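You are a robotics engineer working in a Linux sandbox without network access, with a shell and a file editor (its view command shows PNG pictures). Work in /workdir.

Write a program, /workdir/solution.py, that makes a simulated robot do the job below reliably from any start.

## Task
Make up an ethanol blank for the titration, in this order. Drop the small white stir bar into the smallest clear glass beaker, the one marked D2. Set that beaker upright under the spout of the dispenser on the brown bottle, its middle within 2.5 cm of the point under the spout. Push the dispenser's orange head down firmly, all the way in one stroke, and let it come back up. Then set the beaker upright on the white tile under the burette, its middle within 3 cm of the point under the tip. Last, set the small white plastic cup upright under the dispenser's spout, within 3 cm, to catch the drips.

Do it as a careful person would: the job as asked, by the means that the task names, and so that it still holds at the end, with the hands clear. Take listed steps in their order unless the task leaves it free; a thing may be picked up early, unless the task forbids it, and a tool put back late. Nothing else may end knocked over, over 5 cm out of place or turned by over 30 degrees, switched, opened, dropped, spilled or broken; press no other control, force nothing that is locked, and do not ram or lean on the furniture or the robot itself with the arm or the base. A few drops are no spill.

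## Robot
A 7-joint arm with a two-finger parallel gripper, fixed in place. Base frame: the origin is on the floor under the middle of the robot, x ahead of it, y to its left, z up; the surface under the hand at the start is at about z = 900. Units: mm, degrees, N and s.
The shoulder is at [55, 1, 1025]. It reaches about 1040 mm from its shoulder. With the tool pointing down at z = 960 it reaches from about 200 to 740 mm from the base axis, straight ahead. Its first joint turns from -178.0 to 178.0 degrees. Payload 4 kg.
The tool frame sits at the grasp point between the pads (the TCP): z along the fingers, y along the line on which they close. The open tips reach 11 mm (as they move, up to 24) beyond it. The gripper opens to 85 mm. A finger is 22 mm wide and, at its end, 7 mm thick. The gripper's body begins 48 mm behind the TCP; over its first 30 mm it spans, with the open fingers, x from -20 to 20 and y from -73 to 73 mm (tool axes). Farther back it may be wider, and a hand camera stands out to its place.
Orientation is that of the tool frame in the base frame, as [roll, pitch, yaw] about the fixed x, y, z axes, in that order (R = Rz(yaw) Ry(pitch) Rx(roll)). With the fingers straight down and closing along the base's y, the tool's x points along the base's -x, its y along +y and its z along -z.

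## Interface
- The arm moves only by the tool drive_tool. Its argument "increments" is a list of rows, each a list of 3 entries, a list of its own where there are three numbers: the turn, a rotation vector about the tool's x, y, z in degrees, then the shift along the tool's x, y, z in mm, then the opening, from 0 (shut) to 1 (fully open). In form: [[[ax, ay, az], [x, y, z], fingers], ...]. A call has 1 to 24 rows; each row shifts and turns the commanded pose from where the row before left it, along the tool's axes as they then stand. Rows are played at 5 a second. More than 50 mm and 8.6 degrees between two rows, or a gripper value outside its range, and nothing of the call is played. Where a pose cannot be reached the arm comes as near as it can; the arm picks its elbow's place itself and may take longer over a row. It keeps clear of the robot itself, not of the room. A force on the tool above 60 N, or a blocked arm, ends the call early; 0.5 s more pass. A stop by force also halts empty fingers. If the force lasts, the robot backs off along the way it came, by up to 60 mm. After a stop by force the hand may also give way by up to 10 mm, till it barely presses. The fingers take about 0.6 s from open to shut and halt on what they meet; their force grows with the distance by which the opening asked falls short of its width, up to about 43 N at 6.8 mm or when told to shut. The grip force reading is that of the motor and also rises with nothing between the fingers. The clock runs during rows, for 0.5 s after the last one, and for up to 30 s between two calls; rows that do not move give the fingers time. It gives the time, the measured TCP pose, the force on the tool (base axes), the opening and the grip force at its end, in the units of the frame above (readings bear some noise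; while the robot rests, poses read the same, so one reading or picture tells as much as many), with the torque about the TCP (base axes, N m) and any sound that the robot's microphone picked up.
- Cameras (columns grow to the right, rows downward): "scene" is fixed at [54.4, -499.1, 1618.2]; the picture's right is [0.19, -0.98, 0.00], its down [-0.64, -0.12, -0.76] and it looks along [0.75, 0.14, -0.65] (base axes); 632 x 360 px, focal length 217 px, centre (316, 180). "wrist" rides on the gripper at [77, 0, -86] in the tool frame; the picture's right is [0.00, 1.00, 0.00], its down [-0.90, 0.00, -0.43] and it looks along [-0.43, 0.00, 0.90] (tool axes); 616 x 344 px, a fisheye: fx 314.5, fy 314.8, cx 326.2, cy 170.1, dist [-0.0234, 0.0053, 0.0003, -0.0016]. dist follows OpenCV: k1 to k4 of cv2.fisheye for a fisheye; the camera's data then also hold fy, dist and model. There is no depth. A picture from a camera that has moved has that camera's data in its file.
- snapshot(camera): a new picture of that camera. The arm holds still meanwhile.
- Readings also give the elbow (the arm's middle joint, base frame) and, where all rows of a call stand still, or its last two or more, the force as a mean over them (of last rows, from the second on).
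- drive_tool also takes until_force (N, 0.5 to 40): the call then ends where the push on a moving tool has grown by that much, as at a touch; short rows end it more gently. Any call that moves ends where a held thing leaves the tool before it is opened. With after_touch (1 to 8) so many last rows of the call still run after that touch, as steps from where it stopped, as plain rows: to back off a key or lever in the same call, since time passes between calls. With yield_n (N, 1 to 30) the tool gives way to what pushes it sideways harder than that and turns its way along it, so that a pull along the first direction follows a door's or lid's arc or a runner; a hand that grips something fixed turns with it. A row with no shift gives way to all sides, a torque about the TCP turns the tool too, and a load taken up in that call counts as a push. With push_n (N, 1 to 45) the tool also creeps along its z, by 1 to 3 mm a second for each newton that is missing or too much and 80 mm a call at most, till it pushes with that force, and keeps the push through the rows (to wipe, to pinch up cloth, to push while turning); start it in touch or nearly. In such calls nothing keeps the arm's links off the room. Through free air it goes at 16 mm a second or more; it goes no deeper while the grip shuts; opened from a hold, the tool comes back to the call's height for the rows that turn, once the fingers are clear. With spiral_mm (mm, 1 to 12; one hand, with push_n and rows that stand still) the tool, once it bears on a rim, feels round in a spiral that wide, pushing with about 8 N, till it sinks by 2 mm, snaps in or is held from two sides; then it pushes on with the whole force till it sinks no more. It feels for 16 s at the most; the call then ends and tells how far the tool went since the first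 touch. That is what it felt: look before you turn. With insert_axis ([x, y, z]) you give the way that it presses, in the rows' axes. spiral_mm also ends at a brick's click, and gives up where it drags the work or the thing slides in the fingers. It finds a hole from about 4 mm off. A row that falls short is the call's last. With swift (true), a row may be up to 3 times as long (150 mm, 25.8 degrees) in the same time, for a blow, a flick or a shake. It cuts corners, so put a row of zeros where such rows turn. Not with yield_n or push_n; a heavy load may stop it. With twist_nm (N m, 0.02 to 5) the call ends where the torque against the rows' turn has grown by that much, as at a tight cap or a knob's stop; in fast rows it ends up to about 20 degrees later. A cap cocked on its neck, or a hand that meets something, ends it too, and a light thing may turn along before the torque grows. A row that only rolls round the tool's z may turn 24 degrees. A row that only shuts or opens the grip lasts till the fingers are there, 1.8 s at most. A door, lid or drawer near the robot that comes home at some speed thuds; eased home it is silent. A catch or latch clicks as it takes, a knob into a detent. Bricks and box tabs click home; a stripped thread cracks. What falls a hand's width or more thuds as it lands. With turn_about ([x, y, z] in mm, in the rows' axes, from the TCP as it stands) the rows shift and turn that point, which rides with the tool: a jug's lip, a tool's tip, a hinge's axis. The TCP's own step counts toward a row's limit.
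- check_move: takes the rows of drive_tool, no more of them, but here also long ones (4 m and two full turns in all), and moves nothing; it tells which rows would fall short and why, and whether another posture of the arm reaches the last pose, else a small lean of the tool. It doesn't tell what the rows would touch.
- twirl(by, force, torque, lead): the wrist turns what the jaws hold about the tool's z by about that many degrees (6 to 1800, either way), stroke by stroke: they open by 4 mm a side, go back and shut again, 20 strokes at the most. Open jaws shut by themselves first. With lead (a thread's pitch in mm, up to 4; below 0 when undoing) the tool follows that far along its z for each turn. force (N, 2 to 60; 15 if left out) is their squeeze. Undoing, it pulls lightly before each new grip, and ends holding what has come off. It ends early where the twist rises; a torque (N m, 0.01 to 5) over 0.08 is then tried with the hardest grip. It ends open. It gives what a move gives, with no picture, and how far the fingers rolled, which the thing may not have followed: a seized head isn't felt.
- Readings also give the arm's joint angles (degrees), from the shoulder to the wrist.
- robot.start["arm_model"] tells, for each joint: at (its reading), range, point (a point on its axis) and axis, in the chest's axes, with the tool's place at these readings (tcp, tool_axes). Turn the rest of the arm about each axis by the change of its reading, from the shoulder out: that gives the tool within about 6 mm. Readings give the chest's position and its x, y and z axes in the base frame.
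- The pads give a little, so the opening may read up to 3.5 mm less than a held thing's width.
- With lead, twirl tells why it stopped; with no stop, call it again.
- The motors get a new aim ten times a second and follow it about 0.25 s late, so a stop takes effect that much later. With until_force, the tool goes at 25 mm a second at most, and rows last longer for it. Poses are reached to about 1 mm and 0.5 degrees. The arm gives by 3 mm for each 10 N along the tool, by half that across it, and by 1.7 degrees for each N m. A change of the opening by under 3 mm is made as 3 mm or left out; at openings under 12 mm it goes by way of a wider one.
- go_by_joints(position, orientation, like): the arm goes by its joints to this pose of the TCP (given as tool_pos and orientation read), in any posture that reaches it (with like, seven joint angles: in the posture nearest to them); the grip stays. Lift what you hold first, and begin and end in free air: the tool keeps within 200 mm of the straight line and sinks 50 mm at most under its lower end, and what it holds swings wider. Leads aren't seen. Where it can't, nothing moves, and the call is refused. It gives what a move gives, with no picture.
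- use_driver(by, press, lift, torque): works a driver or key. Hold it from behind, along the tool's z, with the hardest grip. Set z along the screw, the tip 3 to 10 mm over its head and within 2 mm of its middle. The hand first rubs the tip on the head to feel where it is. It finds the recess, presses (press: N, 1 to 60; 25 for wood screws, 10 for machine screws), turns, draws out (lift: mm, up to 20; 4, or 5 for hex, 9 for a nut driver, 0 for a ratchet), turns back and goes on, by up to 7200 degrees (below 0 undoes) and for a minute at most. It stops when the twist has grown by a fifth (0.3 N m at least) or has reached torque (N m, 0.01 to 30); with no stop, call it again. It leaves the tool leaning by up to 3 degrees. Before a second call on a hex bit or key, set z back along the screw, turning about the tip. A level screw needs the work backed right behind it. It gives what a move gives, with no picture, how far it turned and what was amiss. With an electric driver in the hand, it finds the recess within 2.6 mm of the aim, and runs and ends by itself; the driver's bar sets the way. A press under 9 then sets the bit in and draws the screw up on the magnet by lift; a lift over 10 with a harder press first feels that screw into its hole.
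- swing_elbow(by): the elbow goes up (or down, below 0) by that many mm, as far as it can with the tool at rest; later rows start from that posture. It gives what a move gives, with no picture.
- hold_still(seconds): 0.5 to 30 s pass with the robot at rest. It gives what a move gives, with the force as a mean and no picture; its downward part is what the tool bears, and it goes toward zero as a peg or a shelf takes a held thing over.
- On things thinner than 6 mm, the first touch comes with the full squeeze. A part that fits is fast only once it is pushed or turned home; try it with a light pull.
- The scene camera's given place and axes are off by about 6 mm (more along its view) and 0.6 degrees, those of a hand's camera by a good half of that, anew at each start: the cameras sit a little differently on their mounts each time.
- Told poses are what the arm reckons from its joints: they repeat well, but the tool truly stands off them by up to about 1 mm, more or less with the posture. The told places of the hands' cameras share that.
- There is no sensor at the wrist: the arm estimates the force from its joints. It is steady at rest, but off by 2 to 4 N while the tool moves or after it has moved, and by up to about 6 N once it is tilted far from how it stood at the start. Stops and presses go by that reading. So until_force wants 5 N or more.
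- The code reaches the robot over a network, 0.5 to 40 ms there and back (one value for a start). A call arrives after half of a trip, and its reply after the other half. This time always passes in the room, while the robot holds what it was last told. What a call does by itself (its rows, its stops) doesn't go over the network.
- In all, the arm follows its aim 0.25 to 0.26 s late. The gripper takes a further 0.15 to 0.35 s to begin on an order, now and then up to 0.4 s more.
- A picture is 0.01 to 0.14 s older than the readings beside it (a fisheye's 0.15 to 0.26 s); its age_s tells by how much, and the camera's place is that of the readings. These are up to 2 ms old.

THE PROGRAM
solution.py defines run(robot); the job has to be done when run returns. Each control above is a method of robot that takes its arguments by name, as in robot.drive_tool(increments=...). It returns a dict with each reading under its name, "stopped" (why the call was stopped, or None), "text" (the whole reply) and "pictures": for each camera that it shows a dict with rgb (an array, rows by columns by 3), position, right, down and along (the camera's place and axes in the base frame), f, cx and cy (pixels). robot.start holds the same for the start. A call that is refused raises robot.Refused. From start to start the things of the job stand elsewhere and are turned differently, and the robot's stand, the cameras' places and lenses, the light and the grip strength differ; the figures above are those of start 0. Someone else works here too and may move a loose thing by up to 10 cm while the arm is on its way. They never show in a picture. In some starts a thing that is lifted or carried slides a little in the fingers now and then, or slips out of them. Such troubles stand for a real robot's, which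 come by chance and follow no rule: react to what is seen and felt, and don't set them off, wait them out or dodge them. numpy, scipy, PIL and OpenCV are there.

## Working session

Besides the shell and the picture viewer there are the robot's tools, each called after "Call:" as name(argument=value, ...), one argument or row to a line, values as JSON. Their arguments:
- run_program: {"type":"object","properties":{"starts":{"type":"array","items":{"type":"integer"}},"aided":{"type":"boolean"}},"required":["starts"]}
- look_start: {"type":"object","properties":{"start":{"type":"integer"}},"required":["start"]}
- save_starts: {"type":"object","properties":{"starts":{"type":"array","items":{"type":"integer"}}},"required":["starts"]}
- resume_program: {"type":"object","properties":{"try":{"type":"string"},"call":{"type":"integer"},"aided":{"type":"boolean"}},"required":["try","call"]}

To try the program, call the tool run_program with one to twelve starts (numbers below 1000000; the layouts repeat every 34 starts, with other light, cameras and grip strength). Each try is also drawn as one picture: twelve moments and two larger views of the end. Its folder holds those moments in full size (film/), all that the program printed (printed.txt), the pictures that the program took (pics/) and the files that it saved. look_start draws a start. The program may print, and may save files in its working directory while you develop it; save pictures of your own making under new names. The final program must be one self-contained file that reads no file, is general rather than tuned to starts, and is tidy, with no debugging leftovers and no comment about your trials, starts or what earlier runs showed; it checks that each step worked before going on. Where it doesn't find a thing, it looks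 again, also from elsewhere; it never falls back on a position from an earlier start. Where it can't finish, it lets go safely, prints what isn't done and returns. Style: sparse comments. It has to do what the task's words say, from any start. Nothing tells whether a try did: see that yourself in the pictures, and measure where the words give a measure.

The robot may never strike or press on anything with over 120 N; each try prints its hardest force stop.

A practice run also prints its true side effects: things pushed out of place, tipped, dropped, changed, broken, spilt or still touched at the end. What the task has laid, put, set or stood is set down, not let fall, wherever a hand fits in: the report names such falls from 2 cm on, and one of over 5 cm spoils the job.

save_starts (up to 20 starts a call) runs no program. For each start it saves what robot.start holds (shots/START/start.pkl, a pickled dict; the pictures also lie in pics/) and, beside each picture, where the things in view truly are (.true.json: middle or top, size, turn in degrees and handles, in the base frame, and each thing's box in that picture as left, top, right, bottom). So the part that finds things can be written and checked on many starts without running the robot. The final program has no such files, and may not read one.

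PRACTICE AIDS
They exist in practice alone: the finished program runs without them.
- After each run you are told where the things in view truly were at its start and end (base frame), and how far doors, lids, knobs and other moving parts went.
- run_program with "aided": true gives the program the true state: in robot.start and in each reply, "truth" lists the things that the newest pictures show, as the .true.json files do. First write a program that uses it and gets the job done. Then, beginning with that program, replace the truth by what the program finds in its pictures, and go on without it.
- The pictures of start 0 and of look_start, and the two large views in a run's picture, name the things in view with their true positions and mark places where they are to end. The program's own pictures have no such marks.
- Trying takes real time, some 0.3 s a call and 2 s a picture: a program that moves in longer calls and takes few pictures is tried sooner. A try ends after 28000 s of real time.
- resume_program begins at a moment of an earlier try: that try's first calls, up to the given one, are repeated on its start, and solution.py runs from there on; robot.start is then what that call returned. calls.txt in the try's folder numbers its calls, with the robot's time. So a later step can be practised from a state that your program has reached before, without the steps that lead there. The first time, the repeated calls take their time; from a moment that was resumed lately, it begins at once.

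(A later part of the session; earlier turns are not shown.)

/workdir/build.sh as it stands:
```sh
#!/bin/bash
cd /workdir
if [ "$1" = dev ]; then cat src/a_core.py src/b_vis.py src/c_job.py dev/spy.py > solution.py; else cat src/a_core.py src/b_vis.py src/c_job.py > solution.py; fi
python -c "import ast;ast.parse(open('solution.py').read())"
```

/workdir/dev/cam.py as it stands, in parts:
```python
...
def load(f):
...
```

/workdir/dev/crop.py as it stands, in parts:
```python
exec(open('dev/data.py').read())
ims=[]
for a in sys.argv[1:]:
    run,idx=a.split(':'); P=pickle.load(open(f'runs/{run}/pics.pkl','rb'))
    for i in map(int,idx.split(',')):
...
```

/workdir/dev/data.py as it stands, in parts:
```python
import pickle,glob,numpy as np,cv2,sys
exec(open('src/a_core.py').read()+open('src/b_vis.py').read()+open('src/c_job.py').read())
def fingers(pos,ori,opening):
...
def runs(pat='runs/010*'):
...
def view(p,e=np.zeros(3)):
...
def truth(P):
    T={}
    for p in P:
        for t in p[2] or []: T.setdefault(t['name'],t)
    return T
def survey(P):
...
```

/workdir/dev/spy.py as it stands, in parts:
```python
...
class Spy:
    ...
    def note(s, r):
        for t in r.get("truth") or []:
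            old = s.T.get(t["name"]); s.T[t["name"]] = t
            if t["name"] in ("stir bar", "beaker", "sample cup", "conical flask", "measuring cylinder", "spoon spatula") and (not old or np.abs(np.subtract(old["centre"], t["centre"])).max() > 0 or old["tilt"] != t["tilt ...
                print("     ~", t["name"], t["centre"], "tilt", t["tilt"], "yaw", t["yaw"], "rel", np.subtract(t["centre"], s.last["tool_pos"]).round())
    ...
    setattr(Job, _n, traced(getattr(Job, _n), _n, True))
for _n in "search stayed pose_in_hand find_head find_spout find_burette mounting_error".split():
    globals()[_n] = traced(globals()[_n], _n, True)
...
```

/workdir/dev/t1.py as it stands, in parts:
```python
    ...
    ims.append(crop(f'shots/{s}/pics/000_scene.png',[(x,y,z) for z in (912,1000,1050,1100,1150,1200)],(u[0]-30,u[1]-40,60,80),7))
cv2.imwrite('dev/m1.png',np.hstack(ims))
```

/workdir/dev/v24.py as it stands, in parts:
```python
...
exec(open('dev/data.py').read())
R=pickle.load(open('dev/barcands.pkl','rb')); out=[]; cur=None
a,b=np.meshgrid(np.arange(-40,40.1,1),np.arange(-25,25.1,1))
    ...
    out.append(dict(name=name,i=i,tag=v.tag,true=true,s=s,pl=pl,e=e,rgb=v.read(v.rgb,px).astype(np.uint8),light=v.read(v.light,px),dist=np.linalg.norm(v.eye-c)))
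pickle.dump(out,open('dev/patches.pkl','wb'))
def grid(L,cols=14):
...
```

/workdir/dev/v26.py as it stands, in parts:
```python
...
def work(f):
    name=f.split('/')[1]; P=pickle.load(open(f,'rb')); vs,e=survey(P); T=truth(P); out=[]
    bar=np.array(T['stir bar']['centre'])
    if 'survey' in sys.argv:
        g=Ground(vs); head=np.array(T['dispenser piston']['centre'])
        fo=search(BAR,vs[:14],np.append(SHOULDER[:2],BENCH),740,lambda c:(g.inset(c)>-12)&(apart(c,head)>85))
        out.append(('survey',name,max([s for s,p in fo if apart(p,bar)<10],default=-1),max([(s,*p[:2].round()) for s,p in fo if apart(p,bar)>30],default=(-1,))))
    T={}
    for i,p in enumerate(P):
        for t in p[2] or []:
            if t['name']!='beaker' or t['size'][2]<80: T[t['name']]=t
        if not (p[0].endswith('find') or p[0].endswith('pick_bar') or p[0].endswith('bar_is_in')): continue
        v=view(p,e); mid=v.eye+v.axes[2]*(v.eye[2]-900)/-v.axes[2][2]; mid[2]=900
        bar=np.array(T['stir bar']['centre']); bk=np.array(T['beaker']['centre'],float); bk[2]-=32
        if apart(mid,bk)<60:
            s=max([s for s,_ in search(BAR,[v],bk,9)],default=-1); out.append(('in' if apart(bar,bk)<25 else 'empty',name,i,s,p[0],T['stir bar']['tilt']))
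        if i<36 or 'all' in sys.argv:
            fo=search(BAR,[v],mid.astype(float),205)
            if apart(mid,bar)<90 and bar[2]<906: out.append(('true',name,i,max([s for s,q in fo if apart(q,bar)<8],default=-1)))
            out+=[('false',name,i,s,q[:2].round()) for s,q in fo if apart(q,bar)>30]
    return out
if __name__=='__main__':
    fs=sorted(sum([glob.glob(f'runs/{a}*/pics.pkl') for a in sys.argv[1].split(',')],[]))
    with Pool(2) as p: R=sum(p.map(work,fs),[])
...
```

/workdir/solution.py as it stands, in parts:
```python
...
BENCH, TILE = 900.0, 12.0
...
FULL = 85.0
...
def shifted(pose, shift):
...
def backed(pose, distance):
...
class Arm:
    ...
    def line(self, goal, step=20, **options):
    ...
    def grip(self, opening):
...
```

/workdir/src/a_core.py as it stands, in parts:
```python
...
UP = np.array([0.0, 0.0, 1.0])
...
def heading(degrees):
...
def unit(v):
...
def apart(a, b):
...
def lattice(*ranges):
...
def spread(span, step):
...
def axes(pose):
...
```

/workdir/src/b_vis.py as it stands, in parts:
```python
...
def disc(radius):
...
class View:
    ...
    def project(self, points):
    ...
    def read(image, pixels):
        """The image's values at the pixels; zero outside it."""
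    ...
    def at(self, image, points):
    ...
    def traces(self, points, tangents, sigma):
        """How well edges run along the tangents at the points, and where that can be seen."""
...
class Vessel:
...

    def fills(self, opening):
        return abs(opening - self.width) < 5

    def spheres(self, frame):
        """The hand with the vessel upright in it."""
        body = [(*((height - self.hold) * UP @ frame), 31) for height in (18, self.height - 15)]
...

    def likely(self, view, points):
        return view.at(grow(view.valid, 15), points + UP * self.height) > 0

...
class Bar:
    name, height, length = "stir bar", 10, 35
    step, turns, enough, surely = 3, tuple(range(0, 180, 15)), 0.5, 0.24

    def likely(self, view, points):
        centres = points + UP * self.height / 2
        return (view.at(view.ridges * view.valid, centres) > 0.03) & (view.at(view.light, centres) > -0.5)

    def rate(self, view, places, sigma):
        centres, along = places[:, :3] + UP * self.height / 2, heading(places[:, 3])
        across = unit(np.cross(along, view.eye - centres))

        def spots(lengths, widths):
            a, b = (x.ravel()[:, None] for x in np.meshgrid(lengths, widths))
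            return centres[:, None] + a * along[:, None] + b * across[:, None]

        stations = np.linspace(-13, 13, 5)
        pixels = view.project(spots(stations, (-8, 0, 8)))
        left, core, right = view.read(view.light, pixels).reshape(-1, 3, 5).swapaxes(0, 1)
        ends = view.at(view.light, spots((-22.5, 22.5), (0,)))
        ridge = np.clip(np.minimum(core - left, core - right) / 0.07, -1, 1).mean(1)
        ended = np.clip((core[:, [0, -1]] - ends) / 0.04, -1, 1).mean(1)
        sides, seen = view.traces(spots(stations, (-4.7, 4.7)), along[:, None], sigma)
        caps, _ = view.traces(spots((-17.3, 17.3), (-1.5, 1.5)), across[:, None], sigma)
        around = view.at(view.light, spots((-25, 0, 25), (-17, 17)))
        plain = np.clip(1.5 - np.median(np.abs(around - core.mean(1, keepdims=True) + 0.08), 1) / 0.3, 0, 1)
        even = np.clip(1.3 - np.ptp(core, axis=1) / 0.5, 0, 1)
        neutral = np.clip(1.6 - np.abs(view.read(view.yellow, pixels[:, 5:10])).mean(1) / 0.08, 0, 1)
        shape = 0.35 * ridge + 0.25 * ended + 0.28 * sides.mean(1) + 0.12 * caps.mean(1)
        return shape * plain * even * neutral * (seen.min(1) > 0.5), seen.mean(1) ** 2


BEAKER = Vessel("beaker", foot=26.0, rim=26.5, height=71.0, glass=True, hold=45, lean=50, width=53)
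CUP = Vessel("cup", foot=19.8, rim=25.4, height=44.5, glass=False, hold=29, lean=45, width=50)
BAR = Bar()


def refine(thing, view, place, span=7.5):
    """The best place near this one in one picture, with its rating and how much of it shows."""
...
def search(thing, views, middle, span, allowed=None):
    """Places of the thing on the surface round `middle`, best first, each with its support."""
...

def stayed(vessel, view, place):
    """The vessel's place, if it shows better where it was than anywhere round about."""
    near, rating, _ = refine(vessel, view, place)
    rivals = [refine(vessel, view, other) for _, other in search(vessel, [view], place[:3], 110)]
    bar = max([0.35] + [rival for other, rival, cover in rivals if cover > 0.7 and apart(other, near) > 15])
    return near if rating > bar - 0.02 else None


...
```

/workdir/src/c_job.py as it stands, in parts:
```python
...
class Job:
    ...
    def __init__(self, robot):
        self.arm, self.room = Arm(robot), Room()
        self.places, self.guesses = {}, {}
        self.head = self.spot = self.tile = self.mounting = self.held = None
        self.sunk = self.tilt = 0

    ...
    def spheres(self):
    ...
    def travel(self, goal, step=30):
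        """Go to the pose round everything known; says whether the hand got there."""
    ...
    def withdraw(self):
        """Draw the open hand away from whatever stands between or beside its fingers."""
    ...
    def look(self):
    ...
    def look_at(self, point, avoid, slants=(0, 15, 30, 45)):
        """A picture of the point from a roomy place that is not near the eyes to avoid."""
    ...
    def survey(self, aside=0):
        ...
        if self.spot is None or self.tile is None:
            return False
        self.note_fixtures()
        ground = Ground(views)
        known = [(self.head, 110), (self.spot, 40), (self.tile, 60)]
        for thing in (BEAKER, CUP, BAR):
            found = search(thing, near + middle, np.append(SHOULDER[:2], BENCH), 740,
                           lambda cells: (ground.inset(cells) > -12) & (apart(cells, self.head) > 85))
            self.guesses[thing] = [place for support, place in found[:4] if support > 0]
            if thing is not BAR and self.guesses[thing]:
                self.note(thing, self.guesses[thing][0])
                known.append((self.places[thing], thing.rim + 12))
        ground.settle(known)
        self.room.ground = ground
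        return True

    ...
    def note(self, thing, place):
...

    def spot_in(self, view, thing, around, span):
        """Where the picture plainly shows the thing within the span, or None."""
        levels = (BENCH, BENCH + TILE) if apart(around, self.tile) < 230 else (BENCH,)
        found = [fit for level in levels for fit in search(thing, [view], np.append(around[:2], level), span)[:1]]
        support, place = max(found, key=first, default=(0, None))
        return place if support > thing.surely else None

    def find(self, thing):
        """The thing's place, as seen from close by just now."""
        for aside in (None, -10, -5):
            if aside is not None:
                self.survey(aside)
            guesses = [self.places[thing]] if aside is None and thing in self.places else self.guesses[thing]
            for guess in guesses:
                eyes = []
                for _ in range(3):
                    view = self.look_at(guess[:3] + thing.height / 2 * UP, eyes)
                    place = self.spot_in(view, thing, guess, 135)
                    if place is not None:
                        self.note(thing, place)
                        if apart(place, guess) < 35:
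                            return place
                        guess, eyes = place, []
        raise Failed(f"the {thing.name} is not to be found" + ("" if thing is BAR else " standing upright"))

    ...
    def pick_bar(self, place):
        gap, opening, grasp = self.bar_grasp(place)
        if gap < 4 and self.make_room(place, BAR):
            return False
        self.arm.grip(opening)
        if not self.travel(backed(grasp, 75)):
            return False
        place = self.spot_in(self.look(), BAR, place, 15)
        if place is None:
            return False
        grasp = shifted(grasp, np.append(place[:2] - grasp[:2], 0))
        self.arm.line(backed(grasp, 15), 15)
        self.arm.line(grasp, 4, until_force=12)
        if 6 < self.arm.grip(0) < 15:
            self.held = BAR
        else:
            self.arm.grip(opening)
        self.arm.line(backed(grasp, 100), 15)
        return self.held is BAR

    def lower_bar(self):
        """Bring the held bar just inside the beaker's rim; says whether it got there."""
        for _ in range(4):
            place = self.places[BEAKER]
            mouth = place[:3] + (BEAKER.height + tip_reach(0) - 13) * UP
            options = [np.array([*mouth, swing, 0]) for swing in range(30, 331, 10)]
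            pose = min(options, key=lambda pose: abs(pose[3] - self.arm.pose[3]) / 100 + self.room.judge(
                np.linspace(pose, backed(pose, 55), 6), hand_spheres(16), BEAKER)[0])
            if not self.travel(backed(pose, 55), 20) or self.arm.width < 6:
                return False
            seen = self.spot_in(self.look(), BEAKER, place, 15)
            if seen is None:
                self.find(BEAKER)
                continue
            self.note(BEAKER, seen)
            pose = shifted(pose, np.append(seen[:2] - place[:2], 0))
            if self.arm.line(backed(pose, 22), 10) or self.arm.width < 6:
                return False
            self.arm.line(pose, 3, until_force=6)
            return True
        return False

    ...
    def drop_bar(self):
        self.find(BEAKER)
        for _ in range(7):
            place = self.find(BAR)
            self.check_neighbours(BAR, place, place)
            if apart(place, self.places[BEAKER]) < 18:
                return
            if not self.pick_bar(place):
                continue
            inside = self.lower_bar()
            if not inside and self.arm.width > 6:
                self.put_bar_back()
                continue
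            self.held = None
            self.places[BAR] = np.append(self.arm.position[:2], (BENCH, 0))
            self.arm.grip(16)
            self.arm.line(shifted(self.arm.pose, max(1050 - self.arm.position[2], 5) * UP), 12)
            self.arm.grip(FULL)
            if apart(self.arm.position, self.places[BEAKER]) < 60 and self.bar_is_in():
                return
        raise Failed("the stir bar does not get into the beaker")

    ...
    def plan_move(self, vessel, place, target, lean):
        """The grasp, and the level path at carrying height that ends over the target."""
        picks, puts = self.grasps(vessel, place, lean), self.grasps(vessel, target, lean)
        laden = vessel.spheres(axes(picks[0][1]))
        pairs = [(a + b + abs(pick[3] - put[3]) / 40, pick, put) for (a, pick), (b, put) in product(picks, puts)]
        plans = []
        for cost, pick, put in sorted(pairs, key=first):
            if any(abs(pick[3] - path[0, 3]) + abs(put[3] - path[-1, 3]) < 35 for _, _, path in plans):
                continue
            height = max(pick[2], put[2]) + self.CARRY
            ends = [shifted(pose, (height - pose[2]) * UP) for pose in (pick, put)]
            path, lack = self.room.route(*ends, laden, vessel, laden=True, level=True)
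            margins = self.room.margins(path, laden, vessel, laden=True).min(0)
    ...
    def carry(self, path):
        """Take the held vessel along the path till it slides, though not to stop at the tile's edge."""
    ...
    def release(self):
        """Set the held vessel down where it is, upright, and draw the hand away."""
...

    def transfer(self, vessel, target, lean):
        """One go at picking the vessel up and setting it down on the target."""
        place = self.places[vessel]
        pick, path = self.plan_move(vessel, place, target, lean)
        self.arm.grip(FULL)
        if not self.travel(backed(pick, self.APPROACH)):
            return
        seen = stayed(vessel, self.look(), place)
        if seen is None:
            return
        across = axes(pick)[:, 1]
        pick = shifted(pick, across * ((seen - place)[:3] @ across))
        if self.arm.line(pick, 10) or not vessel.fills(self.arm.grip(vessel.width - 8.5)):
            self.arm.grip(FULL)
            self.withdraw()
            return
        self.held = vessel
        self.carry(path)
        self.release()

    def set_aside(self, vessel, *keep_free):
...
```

View /workdir/dev/m.png

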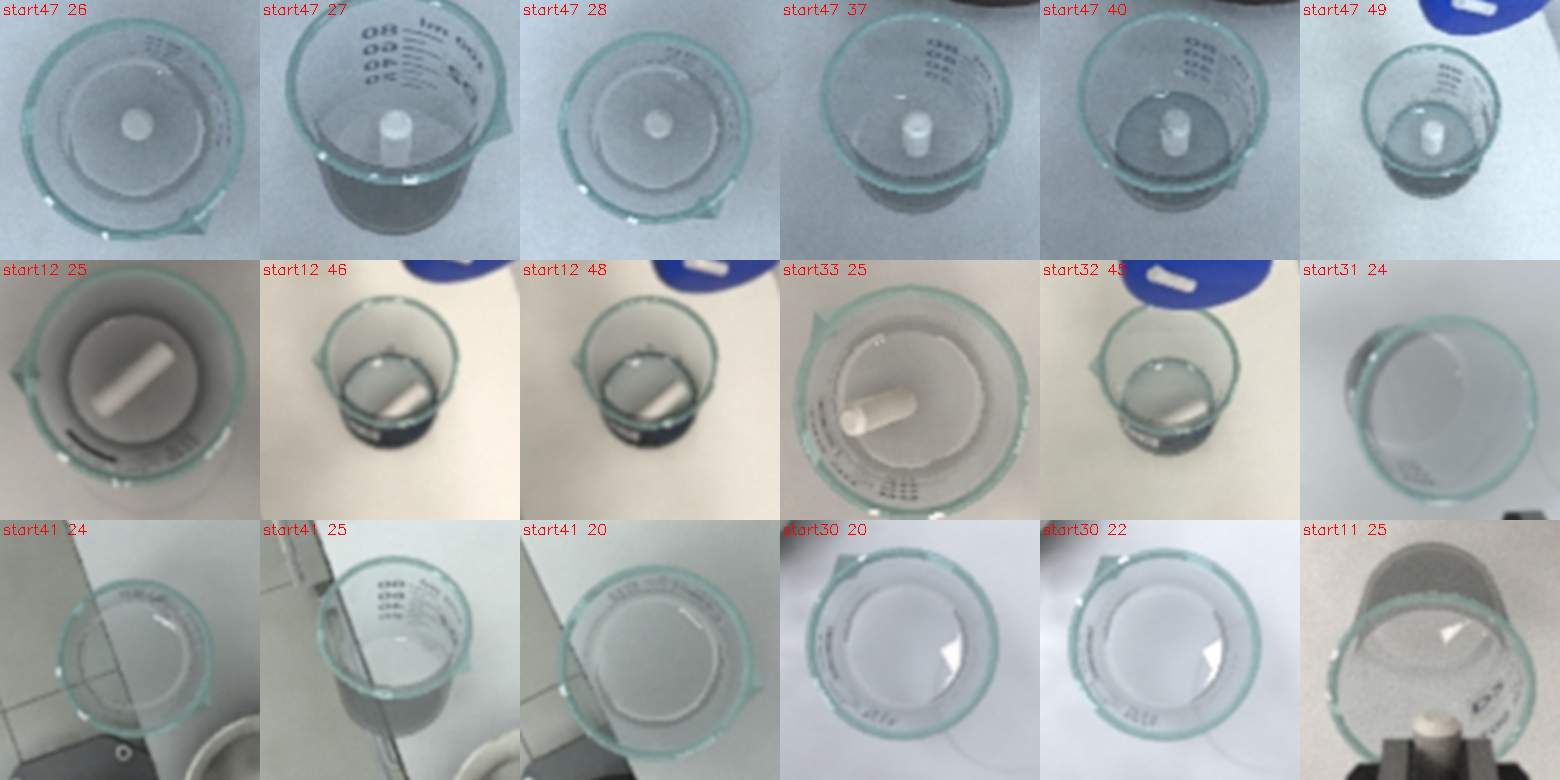

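```bash
cd /workdir && cat > dev/sub.py <<'EOF'
def sub(path, pairs):
    s=open(path).read()
    for a,b in pairs:
        assert s.count(a)==1,(path,a,s.count(a))
        s=s.replace(a,b)
    open(path,'w').write(s)
EOF
python - <<'EOF'
exec(open('dev/sub.py').read())
sub('src/b_vis.py',[
('''        ends = view.at(view.light, spots((-22.5, 22.5), (0,)))
''','''        beyond = view.at(view.light, spots((-22.5, 22.5), (-7, -3.5, 0, 3.5, 7)))
'''),
('''        ended = np.clip((core[:, [0, -1]] - ends) / 0.04, -1, 1).mean(1)
''','''        ended = np.clip((core.mean(1) - np.hstack([left, right, beyond]).max(1)) / 0.08, -0.3, 1)
'''),
('''        shape = 0.35 * ridge + 0.25 * ended + 0.28 * sides.mean(1) + 0.12 * caps.mean(1)
''','''        shape = 0.25 * ridge + 0.3 * ended + 0.28 * sides.mean(1) + 0.17 * caps.mean(1)
'''),
('''def stayed(''','''def bar_inside(view, beaker):
    """How much a white patch as thick as the stir bar, however that lies, stands out in the beaker."""
    scale = view.focal[0] / np.linalg.norm(view.eye - beaker[:3])
    solid = cv2.morphologyEx(view.light, cv2.MORPH_OPEN, disc(round(3.3 * scale)))
    patches = cv2.morphologyEx(solid, cv2.MORPH_TOPHAT, disc(round(8 * scale)))
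    floor = lattice(spread(16, 2), spread(16, 2), (10,))
    return view.at(patches, beaker[:3] + floor[apart(floor, (0, 0)) <= 16]).max()


def stayed('''),
])
sub('dev/v26.py',[("s=max([s for s,_ in search(BAR,[v],bk,9)],default=-1);","s=bar_inside(v,bk-4*UP);"),("if apart(mid,bk)<60:","if apart(mid,bk)<60 and apart(v.eye,bk)<0.4*(v.eye[2]-900):")])
EOF
time python dev/v26.py 017,018,019,020 survey
```

```text
020_start45 -0.02 [-4.20e-01  5.03e+02  5.77e+02]
017_start7 0.78 [-5.00e-02  2.06e+02  3.19e+02]
020_start41 0.83 [-1.30e-01  2.10e+02  3.14e+02]
019_start27 1.49 [-1.30e-01  2.33e+02 -6.76e+02]
017_start11 1.28 [-4.20e-01  2.20e+02 -6.16e+02]
019_start33 1.80 [-3.00e-02  2.42e+02 -6.72e+02]
true 83 median 0.38 [('start27', 24, 0.26), ('start30', 24, 0.29), ('start5', 20, 0.3), ('start24', 24, 0.33), ('start13', 23, 0.33), ('start12', 23, 0.33), ('start13', 24, 0.34), ('start5', 22, 0.34)]
false 1564 median -0.12 [('start20', 20, 0.25), ('start27', 27, 0.24), ('start20', 21, 0.21), ('start13', 21, 0.21), ('start27', 22, 0.21), ('start27', 20, 0.19), ('start17', 26, 0.16), ('start17', 28, 0.15), ('start20', 21, 0.15), ('start7', 27, 0.15)]
in 260 median 0.32 [('start33', 25, 0.12), ('start40', 51, 0.15), ('start33', 26, 0.17), ('start47', 28, 0.18), ('start5', 36, 0.18), ('start16', 57, 0.19), ('start32', 45, 0.19), ('start11', 27, 0.2), ('start43', 27, 0.2), ('start5', 39, 0.2), ('start40', 60, 0.2), ('start16', 48, 0.21), ('start47', 26, 0.21), ('start11', 49, 0.22)]
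empty 78 median 0.03 [('start41', 50, 0.29), ('start6', 20, 0.25), ('start6', 22, 0.24), ('start40', 22, 0.21), ('start40', 20, 0.19), ('start41', 25, 0.14)]
first look in [0.12, 0.2, 0.21, 0.24, 0.24, 0.25, 0.26, 0.26, 0.26, 0.27, 0.28, 0.28]
real	3m26.844s
user	6m47.392s
sys	0m1.282s
```

```bash
cd /workdir && python dev/crop.py 020_start41:50,25 017_start6:20,22 020_start40:22,20 && cp dev/m.png dev/m1.png && cat > dev/v27.py <<'EOF'
exec(open('dev/data.py').read())
ims=[]
def patch(v,pl,txt):
    x,y=v.project(pl[:3]+5*UP); im=cv2.getRectSubPix(v.rgb,(130,130),(float(x),float(y))); im=cv2.resize(im[:,:,::-1],None,fx=2,fy=2,interpolation=cv2.INTER_CUBIC).copy()
    cv2.putText(im,txt,(2,14),0,0.5,(0,0,255),1); cv2.circle(im,(130,130),2,(0,0,255),-1); ims.append(im)
for run,idx in (('018_start20',[20,21]),('019_start27',[27,22]),('018_start13',[21]),('018_start17',[26])):
    P=pickle.load(open(f'runs/{run}/pics.pkl','rb')); vs,e=survey(P); bar=np.array(truth(P)['stir bar']['centre'])
    for i in idx:
        v=view(P[i],e); mid=v.eye+v.axes[2]*(v.eye[2]-900)/-v.axes[2][2]; mid[2]=900
        s,q=[(s,q) for s,q in search(BAR,[v],mid.astype(float),205) if apart(q,bar)>30][0]; patch(v,q,f'{run[4:]} {i} {s:.2f}')
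P=pickle.load(open('runs/020_start45/pics.pkl','rb')); vs,e=survey(P); t=truth(P)['stir bar']; pl=np.array([*t['centre'][:2],900,t['yaw']])
for i,v in enumerate(vs[:14]):
    q,r,c=refine(BAR,v,pl)
    if c>0.1: patch(v,q,f'45 {i} {r:.2f} {c:.2f}')
while len(ims)%6: ims.append(ims[0]*0)
cv2.imwrite('dev/m.png',np.vstack([cv2.imread('dev/m1.png')]+[np.hstack(ims[k:k+6]) for k in range(0,len(ims),6)]))
EOF
python dev/v27.py
```

```text
(no output)
```

View /workdir/dev/m.png

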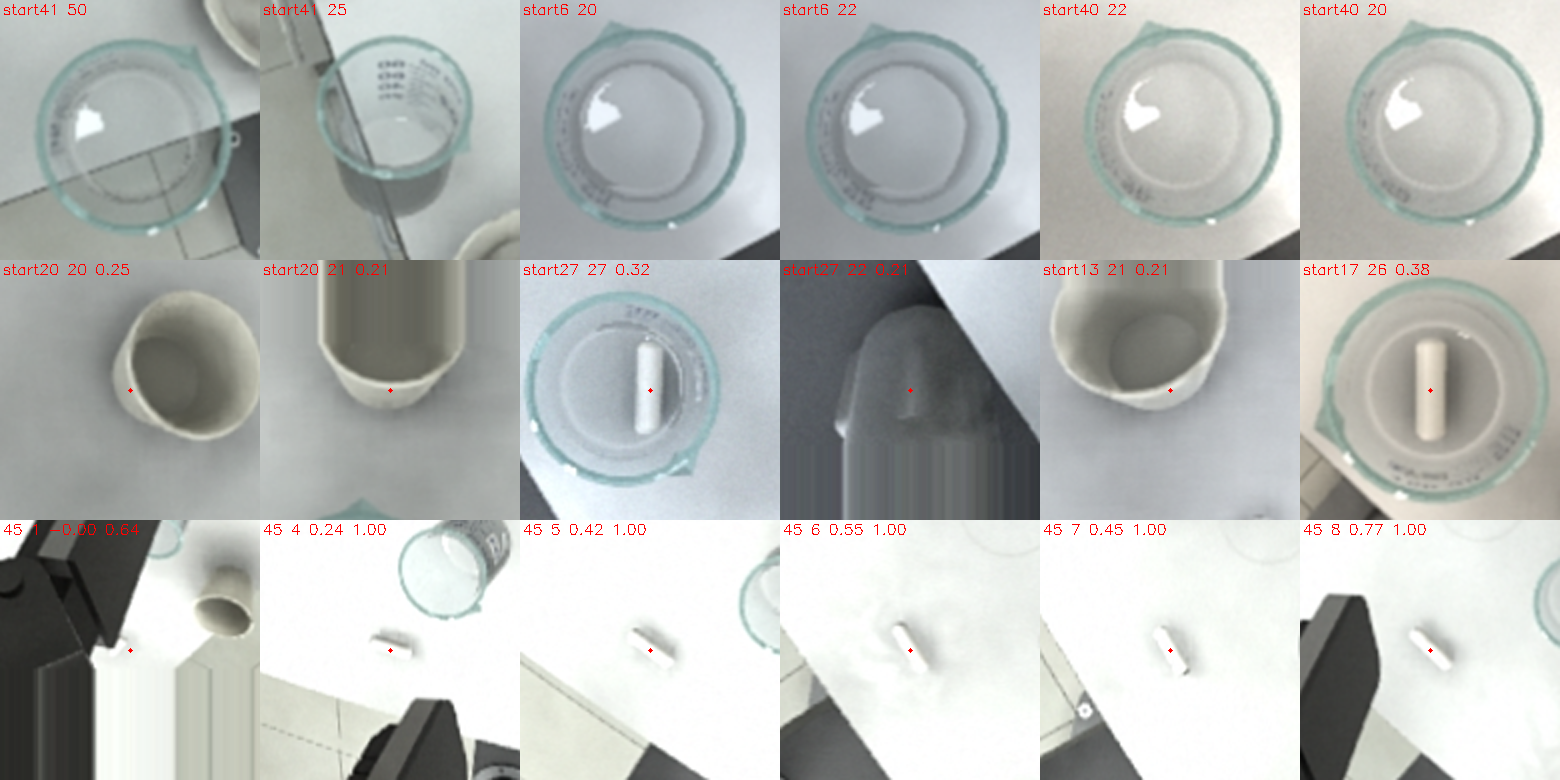

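```bash
cd /workdir && cat > dev/v28.py <<'EOF'
# features of true and false bar candidates, sweeps included (candidates from the older, looser score)
import pickle,glob,numpy as np,cv2,sys
exec(open('dev/data.py').read().replace("open('src/b_vis.py')","open('dev/src_bak_019/b_vis.py')"))
from multiprocessing import Pool
C=pickle.load(open('dev/barcands.pkl','rb'))
a,b=np.meshgrid(np.arange(-40,40.1,1),np.arange(-25,25.1,1))
def patch(v,pl,**k):
    c=pl[:3]+5*UP; al=heading(pl[3]); ac=unit(np.cross(al,v.eye-c)); px=v.project(c+a[...,None]*al+b[...,None]*ac)
    return dict(k,pl=pl,rgb=v.read(v.rgb,px).astype(np.uint8),noise=v.noise,**{n:v.read(getattr(v,n),px).astype(np.float16) for n in('light','slope','yellow')})
def work(f):
    name=f.split('/')[1]; P=pickle.load(open(f,'rb')); vs,e=survey(P); out=[]; vi=None
    for n,i,true,s,pl,_ in C:
        if n==name and (true or s>0.12) and i<36:
            if vi!=i: v=view(P[i],e); vi=i
            out.append(patch(v,pl,name=name,i=i,true=true,s=s,sweep=False))
    t=truth(P)['stir bar']; bar=np.array([*t['centre'][:2],900,t['yaw']])
    for i,v in enumerate(vs[:14]):
        q,r,c=refine(BAR,v,bar)
        if c>0.9 and r>0.3: out.append(patch(v,q,name=name,i=i,true=True,s=r-.5,sweep=True))
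        if i%2==0:
          mid=v.eye+v.axes[2]*(v.eye[2]-900)/-v.axes[2][2]; mid[2]=900
          for s,q in search(BAR,[v],mid.astype(float),300):
            if s>0.12 and apart(q,bar)>30: out.append(patch(v,q,name=name,i=i,true=False,s=s,sweep=True))
    return out
if __name__=='__main__':
    fs=sorted(sum([glob.glob(f'runs/{a}*/pics.pkl') for a in('013','017','018','019','020')],[]))
    with Pool(2) as p: R=sum(p.map(work,fs),[])
    pickle.dump(R,open('dev/patches.pkl','wb')); print(len(R),sum(o['true'] for o in R))
EOF
time python dev/v28.py
cat > dev/v25.py <<'EOF'
import pickle,numpy as np,cv2
from scipy.ndimage import map_coordinates as mc
O=pickle.load(open('dev/patches.pkl','rb'))
def at(L,ls,ws):
    a,b=np.meshgrid(ls,ws); return mc(L.astype(np.float32),[b+25,a+40],order=1)
F={}
for o in O:
    L=o['light']; G=o['slope']; st=np.linspace(-13,13,5)
    core=at(L,st,[0.])[0]; c=core.mean()
    ring=np.concatenate([at(L,st,[-8.,8]).ravel(),at(L,[-22.5,22.5],[-7,-3.5,0,3.5,7]).ravel()])
    fl=at(G,st,[-4.7,4.7]).mean(); f=dict(mindrop=(c-ring).min(),yellow=-np.abs(at(o['yellow'],st,[0.])).mean(),c=c)
    for d in(24,27):
        on=at(G,[-d,d],np.arange(-14,15,2.)).max(0); f[f'free{d}min']=-on.min()/fl; f[f'free{d}mean']=-on.mean()/fl
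    ang=np.radians(np.arange(0,360,7.5))
    for A,B in((29,15),(32,19)):
        r=mc(G.astype(np.float32),[25+B*np.sin(ang),40+A*np.cos(ang)],order=1)
        f[f'ring{A}mean']=-r.mean()/fl; f[f'ring{A}p80']=-np.percentile(r,80)/fl
    for k,v in f.items(): F.setdefault(k,[]).append(v)
T=np.array([o['true'] for o in O]); S=np.array([o['s'] for o in O]); W=np.array([o['sweep'] for o in O])
for k,v in F.items():
    v=np.array(v); F[k]=v; th=np.percentile(v[T&(S>0.1)],3)
    print('%-11s close 0/3/10/50'%k,np.percentile(v[T&~W&(S>.2)],[0,3,10,50]).round(2),'sweep',np.percentile(v[T&W&(S>0)],[0,3,10,50]).round(2),'false 50/90/99/100',np.percentile(v[~T],[50,90,99,100]).round(2),'pass',(v[~T]>th).sum(),'/',(~T).sum())
EOF
python dev/v25.py
```

```text
2698 591
mindrop     close 0/3/10/50 [0.03 0.04 0.07 0.12] sweep [-0.06  0.02  0.04  0.1 ] false 50/90/99/100 [-0.02  0.04  0.09  0.2 ] pass 350 / 2107
yellow      close 0/3/10/50 [-0.05 -0.04 -0.03 -0.02] sweep [-0.07 -0.05 -0.03 -0.01] false 50/90/99/100 [-0.02 -0.01 -0.   -0.  ] pass 1707 / 2107
c           close 0/3/10/50 [0.09 0.12 0.15 0.24] sweep [0.02 0.11 0.15 0.23] false 50/90/99/100 [-0.    0.14  0.21  0.25] pass 286 / 2107
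free24min   close 0/3/10/50 [-0.71 -0.29 -0.22 -0.14] sweep [-1.81 -0.74 -0.33 -0.17] false 50/90/99/100 [-1.49 -0.59 -0.1   0.  ] pass 222 / 2107
free24mean  close 0/3/10/50 [-3.35 -0.58 -0.39 -0.23] sweep [-4.24 -2.46 -0.82 -0.29] false 50/90/99/100 [-1.89 -1.05 -0.6  -0.38] pass 1535 / 2107
free27min   close 0/3/10/50 [-0.39 -0.2  -0.15 -0.09] sweep [-2.51 -0.49 -0.23 -0.12] false 50/90/99/100 [-1.34 -0.41 -0.07  0.  ] pass 197 / 2107
free27mean  close 0/3/10/50 [-2.87 -0.52 -0.26 -0.14] sweep [-5.05 -2.57 -0.67 -0.21] false 50/90/99/100 [-1.82 -0.83 -0.48 -0.26] pass 1577 / 2107
ring29mean  close 0/3/10/50 [-0.81 -0.29 -0.17 -0.12] sweep [-1.55 -0.71 -0.37 -0.21] false 50/90/99/100 [-0.52 -0.33 -0.24 -0.15] pass 1277 / 2107
ring29p80   close 0/3/10/50 [-0.96 -0.44 -0.32 -0.18] sweep [-2.54 -0.97 -0.69 -0.35] false 50/90/99/100 [-0.79 -0.41 -0.28 -0.17] pass 1165 / 2107
ring32mean  close 0/3/10/50 [-0.63 -0.2  -0.1  -0.06] sweep [-1.92 -0.79 -0.24 -0.13] false 50/90/99/100 [-0.47 -0.29 -0.21 -0.11] pass 1487 / 2107
ring32p80   close 0/3/10/50 [-0.54 -0.19 -0.13 -0.09] sweep [-5.4  -0.9  -0.41 -0.22] false 50/90/99/100 [-0.67 -0.34 -0.22 -0.14] pass 964 / 2107
real	1m41.726s
user	3m9.391s
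sys	0m1.941s
```

```bash
cd /workdir && python - <<'EOF'
exec(open('dev/sub.py').read())
s=open('src/b_vis.py').read()
i=s.index("        stations = np.linspace(-13, 13, 5)"); j=s.index("BEAKER = Vessel")
s=s[:i]+'''        stations = np.linspace(-13, 13, 5)
        pixels, flanks = view.project(spots(stations, (-8, 0, 8))), spots(stations, (-4.7, 4.7))
        left, core, right = view.read(view.light, pixels).reshape(-1, 3, 5).swapaxes(0, 1)
        beyond = view.at(view.light, spots((-22.5, 22.5), (-6, 0, 6)))
        ridge = np.clip(np.minimum(core - left, core - right) / 0.07, -1, 1).mean(1)
        ended = np.clip((core.mean(1) - beyond.max(1)) / 0.06, 0, 1)
        sides, seen = view.traces(flanks, along[:, None], sigma)
        caps, _ = view.traces(spots((-17.3, 17.3), (-1.5, 1.5)), across[:, None], sigma)
        shape = 0.35 * ridge + 0.2 * ended + 0.3 * sides.mean(1) + 0.15 * caps.mean(1)

        # The rim of a dish looks much the same, but its edges run on past both ends.
        onward = view.at(view.slope, spots((-25.5, 25.5), spread(14, 2))).reshape(len(places), -1, 2).max(1).min(1)
        short = np.clip(1.2 - 0.6 * onward / (view.at(view.slope, flanks).mean(1) + view.noise), 0.3, 1)
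        around = view.at(view.light, spots((-25, 0, 25), (-17, 17)))
        plain = np.clip(1.5 - np.median(np.abs(around - core.mean(1, keepdims=True) + 0.08), 1) / 0.3, 0, 1)
        white = np.clip(0.85 + 1.5 * core.mean(1), 0, 1) * np.clip(1.3 - np.ptp(core, axis=1) / 0.5, 0, 1)
        white *= np.clip(1.6 - np.abs(view.read(view.yellow, pixels[:, 5:10])).mean(1) / 0.08, 0, 1)
        return shape * short * plain * white * (seen.min(1) > 0.5), seen.mean(1) ** 2


'''+s[j:]
open('src/b_vis.py','w').write(s)
sub('dev/v26.py',[("if apart(q,bar)>30]\n    return","if apart(q,bar)>45]\n    return")])
EOF
time python dev/v26.py 017,018,019,020 survey
```

```text
020_start45 0.32 [-5.10e-01  1.90e+02 -6.32e+02]
017_start7 1.33 [-1.10e-01  3.01e+02 -5.06e+02]
017_start11 1.33 [-3.10e-01  2.50e+02 -6.65e+02]
020_start41 1.40 [-3.50e-01  3.03e+02 -5.06e+02]
019_start27 1.88 [-1.50e-01  2.47e+02 -6.61e+02]
019_start33 2.19 [-4.00e-02  2.47e+02 -6.67e+02]
true 83 median 0.39 [('start27', 24, 0.3), ('start24', 24, 0.33), ('start12', 23, 0.34), ('start13', 24, 0.34), ('start5', 20, 0.35), ('start1', 24, 0.35), ('start13', 23, 0.35), ('start47', 23, 0.35)]
false 1362 median -0.12 [('start14', 35, 0.24), ('start20', 21, 0.21), ('start42', 27, 0.17), ('start50', 35, 0.16), ('start48', 35, 0.16), ('start20', 21, 0.14), ('start8', 33, 0.13), ('start20', 27, 0.12), ('start40', 26, 0.12), ('start17', 28, 0.12)]
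in 260 median 0.32 [('start33', 25, 0.12), ('start40', 51, 0.15), ('start33', 26, 0.17), ('start47', 28, 0.18), ('start5', 36, 0.18), ('start16', 57, 0.19), ('start32', 45, 0.19), ('start11', 27, 0.2), ('start43', 27, 0.2), ('start5', 39, 0.2), ('start40', 60, 0.2), ('start16', 48, 0.21), ('start47', 26, 0.21), ('start11', 49, 0.22)]
empty 78 median 0.03 [('start41', 50, 0.29), ('start6', 20, 0.25), ('start6', 22, 0.24), ('start40', 22, 0.21), ('start40', 20, 0.19), ('start41', 25, 0.14)]
first look in [0.12, 0.2, 0.21, 0.24, 0.24, 0.25, 0.26, 0.26, 0.26, 0.27, 0.28, 0.28]
real	4m9.248s
user	8m9.012s
sys	0m1.403s
```

```bash
cd /workdir && python - <<'EOF'
exec(open('dev/sub.py').read())
sub('src/b_vis.py',[
('''def stayed(vessel, view, place):
    """The vessel's place, if it shows better where it was than anywhere round about."""
    near, rating, _ = refine(vessel, view, place)
    rivals = [refine(vessel, view, other) for _, other in search(vessel, [view], place[:3], 110)]
    bar = max([0.35] + [rival for other, rival, cover in rivals if cover > 0.7 and apart(other, near) > 15])
    return near if rating > bar - 0.02 else None
''','''def stayed(vessel, view, place, levels):
    """The vessel's place, if it shows better where it was than anywhere round about."""
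    near, rating, _ = max((refine(vessel, view, np.append(place[:2], (level, 0))) for level in levels),
                          key=lambda fit: fit[1])
    rivals = [refine(vessel, view, other) for _, other in search(vessel, [view], near[:3], 110)]
    to_beat = max([0.35] + [rival for other, rival, cover in rivals if cover > 0.7 and apart(other, near) > 15])
    return near if rating > to_beat - 0.02 else None
'''),
('''    def likely(self, view, points):
        centres = points''','''    def fills(self, opening):
        return abs(opening - self.height) < 2

    def likely(self, view, points):
        centres = points'''),
('''    name, height, length = "stir bar", 10, 35
''','''    name, height = "stir bar", 9.5
'''),
('''    """How much a white patch as thick as the stir bar, however that lies, stands out in the beaker."""''',
 '''    """Whether a white patch as thick as the stir bar, however that lies, shows in the beaker."""'''),
("<= 16]).max()\n","<= 16]).max() > 0.09\n"),
])
sub('src/c_job.py',[
('''        self.places, self.guesses = {}, {}
''','''        self.places, self.guesses, self.failed_picks = {}, {}, []
'''),
('''            self.guesses[thing] = [place for support, place in found[:4] if support > 0]
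''','''            self.guesses[thing] = [place for support, place in found[:4] if support > (-0.2 if thing is BAR else 0)]
'''),
('''    def spot_in(self, view, thing, around, span):
        """Where the picture plainly shows the thing within the span, or None."""
        levels = (BENCH, BENCH + TILE) if apart(around, self.tile) < 230 else (BENCH,)
        found = [fit for level in levels for fit in search(thing, [view], np.append(around[:2], level), span)[:1]]
        support, place = max(found, key=first, default=(0, None))
        return place if support > thing.surely else None
''','''    def levels(self, point):
        return (BENCH, BENCH + TILE) if apart(point, self.tile) < 230 else (BENCH,)

    def spot_in(self, view, thing, around, span):
        """Where the picture plainly shows the thing within the span, or None."""
        found = [(support + 0.2 * ((level > BENCH) == (apart(place, self.tile) < 90)), place)
                 for level in self.levels(around)
                 for support, place in search(thing, [view], np.append(around[:2], level), span)[:1]
                 if support > thing.surely]
        return max(found, key=first, default=(0, None))[1]
'''),
('''        if 6 < self.arm.grip(0) < 15:
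''','''        if BAR.fills(self.arm.grip(0)):
'''),
('''            if not self.travel(backed(pose, 55), 20) or self.arm.width < 6:
''','''            if not self.travel(backed(pose, 55), 20) or not BAR.fills(self.arm.width):
'''),
('''            if self.arm.line(backed(pose, 22), 10) or self.arm.width < 6:
''','''            if self.arm.line(backed(pose, 22), 10) or not BAR.fills(self.arm.width):
'''),
('''            if not inside and self.arm.width > 6:
''','''            if not inside and self.arm.width > 3:
'''),
('''        eyes = []
        for _ in range(3):
            view = self.look_at(self.places[BEAKER][:3] + 10 * UP, eyes, slants=(0, 10, 20))
            beaker = self.spot_in(view, BEAKER, self.places[BEAKER], 135)
            if beaker is not None:
                self.note(BEAKER, beaker)
                if any(support > 0 for support, _ in search(BAR, [view], beaker[:3] + 4 * UP, 9)):
                    return True
        return False
''','''        """Whether it shows there from two sides, as a lamp's reflection would not."""
        eyes, sightings = [], 0
        for _ in range(4):
            view = self.look_at(self.places[BEAKER][:3] + 10 * UP, eyes, slants=(0, 10, 20))
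            beaker = self.spot_in(view, BEAKER, self.places[BEAKER], 135)
            if beaker is not None:
                self.note(BEAKER, beaker)
                sightings += bar_inside(view, beaker)
            if sightings == 2:
                return True
        return False
'''),
('''        laden = vessel.spheres(axes(picks[0][1]))
''','''        picks = [(cost + 5 * sum(np.abs(pick - failed).max() < 25 for failed in self.failed_picks), pick)
                 for cost, pick in picks]
        laden = vessel.spheres(axes(picks[0][1]))
'''),
('''    def transfer(self, vessel, target, lean):
        """One go at picking the vessel up and setting it down on the target."""
        place = self.places[vessel]
        pick, path = self.plan_move(vessel, place, target, lean)
        self.arm.grip(FULL)
        if not self.travel(backed(pick, self.APPROACH)):
            return
        seen = stayed(vessel, self.look(), place)
        if seen is None:
            return
        across = axes(pick)[:, 1]
        pick = shifted(pick, across * ((seen - place)[:3] @ across))
        if self.arm.line(pick, 10) or not vessel.fills(self.arm.grip(vessel.width - 8.5)):
            self.arm.grip(FULL)
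            self.withdraw()
            return
        self.held = vessel
        self.carry(path)
        self.release()
''','''    def take(self, vessel, pick):
        """Close the hand on the vessel, if it still stands where it was seen; says whether it is held."""
        place = self.places[vessel]
        self.arm.grip(FULL)
        if not self.travel(backed(pick, self.APPROACH)):
            return False
        seen = stayed(vessel, self.look(), place, self.levels(place))
        if seen is None:
            return False
        offset, across = (seen - place)[:3], axes(pick)[:, 1]
        stopped = self.arm.line(shifted(pick, across * (offset @ across) + UP * offset[2]), 10)
        if stopped or not vessel.fills(self.arm.grip(vessel.width - 8.5)):
            self.arm.grip(FULL)
            self.withdraw()
            return False
        self.held = vessel
        return True

    def transfer(self, vessel, target, lean):
        """One go at picking the vessel up and setting it down on the target."""
        pick, path = self.plan_move(vessel, self.places[vessel], target, lean)
        if self.take(vessel, pick):
            self.carry(path)
            self.release()
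        else:
            self.failed_picks.append(pick)
'''),
])
sub('dev/spy.py',[('''if t["name"] in ("stir bar",''','''if t["name"] == "beaker" and t["size"][2] > 80: continue
            if t["name"] in ("stir bar",'''),
('''            old = s.T.get(t["name"]); s.T[t["name"]] = t
''','''            if t["name"] == "beaker" and t["size"][2] > 80: continue
            old = s.T.get(t["name"]); s.T[t["name"]] = t
'''),('"search stayed','"search bar_inside stayed')])
sub('dev/data.py',[("for t in p[2] or []: T.setdefault(t['name'],t)","for t in p[2] or []:\n            if t['name']!='beaker' or t['size'][2]<80: T.setdefault(t['name'],t)")])
EOF
grep -n "self.length\|BAR.length\|BAR.height" src/*.py; ./build.sh; awk 'length>120{print FILENAME": "FNR": "length}' solution.py
cat > dev/v29.py <<'EOF'
# 'stayed' on all saved pre-grasp pictures, with both levels
exec(open('dev/data.py').read())
res=[]
for name,P in sum([list(runs(f'runs/{a}*')) for a in ('017','018','019','020')],[]):
    vs,e=survey(P); T={}
    for i,p in enumerate(P):
        for t in p[2] or []:
            if t['name']!='beaker' or t['size'][2]<80: T[t['name']]=t
        if p[0].endswith('transfer'):
            v=view(p,e); at=backed(v.pose,-88)
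            k=min(('beaker','sample cup'),key=lambda k:apart(T[k]['centre'],at)); V=BEAKER if k=='beaker' else CUP
            c=np.array(T[k]['centre']); lev=c[2]-(36 if k=='beaker' else 23); d=apart(c,at)
            s=stayed(V,v,np.array([*at[:2],900,0]),(900,912))
            if s is None or d>12 or s[2]!=lev: print(name,i,k,'off %.0f'%d,'level',lev,'->',s)
            else: res.append(abs((s[:3]-c)@axes(v.pose)[:,1]))
print(len(res),np.percentile(res,[50,90,100]))
EOF
python dev/v29.py
```

```text
018_start14 49 sample cup off 94 level 900.0 -> None
018_start22 49 sample cup off 83 level 900.0 -> None
019_start31 23 beaker off 54 level 900.0 -> None
106 [0.79538741 1.64832322 3.10145797]
```

```bash
cd /workdir && python - <<'EOF'
exec(open('dev/sub.py').read())
sub('src/b_vis.py',[('name, height = "stir bar", 9.5','name, height, width = "stir bar", 10, 9.5'),("abs(opening - self.height) < 2","abs(opening - self.width) < 1.5")])
EOF
./build.sh dev
```

```text
(no output)
```

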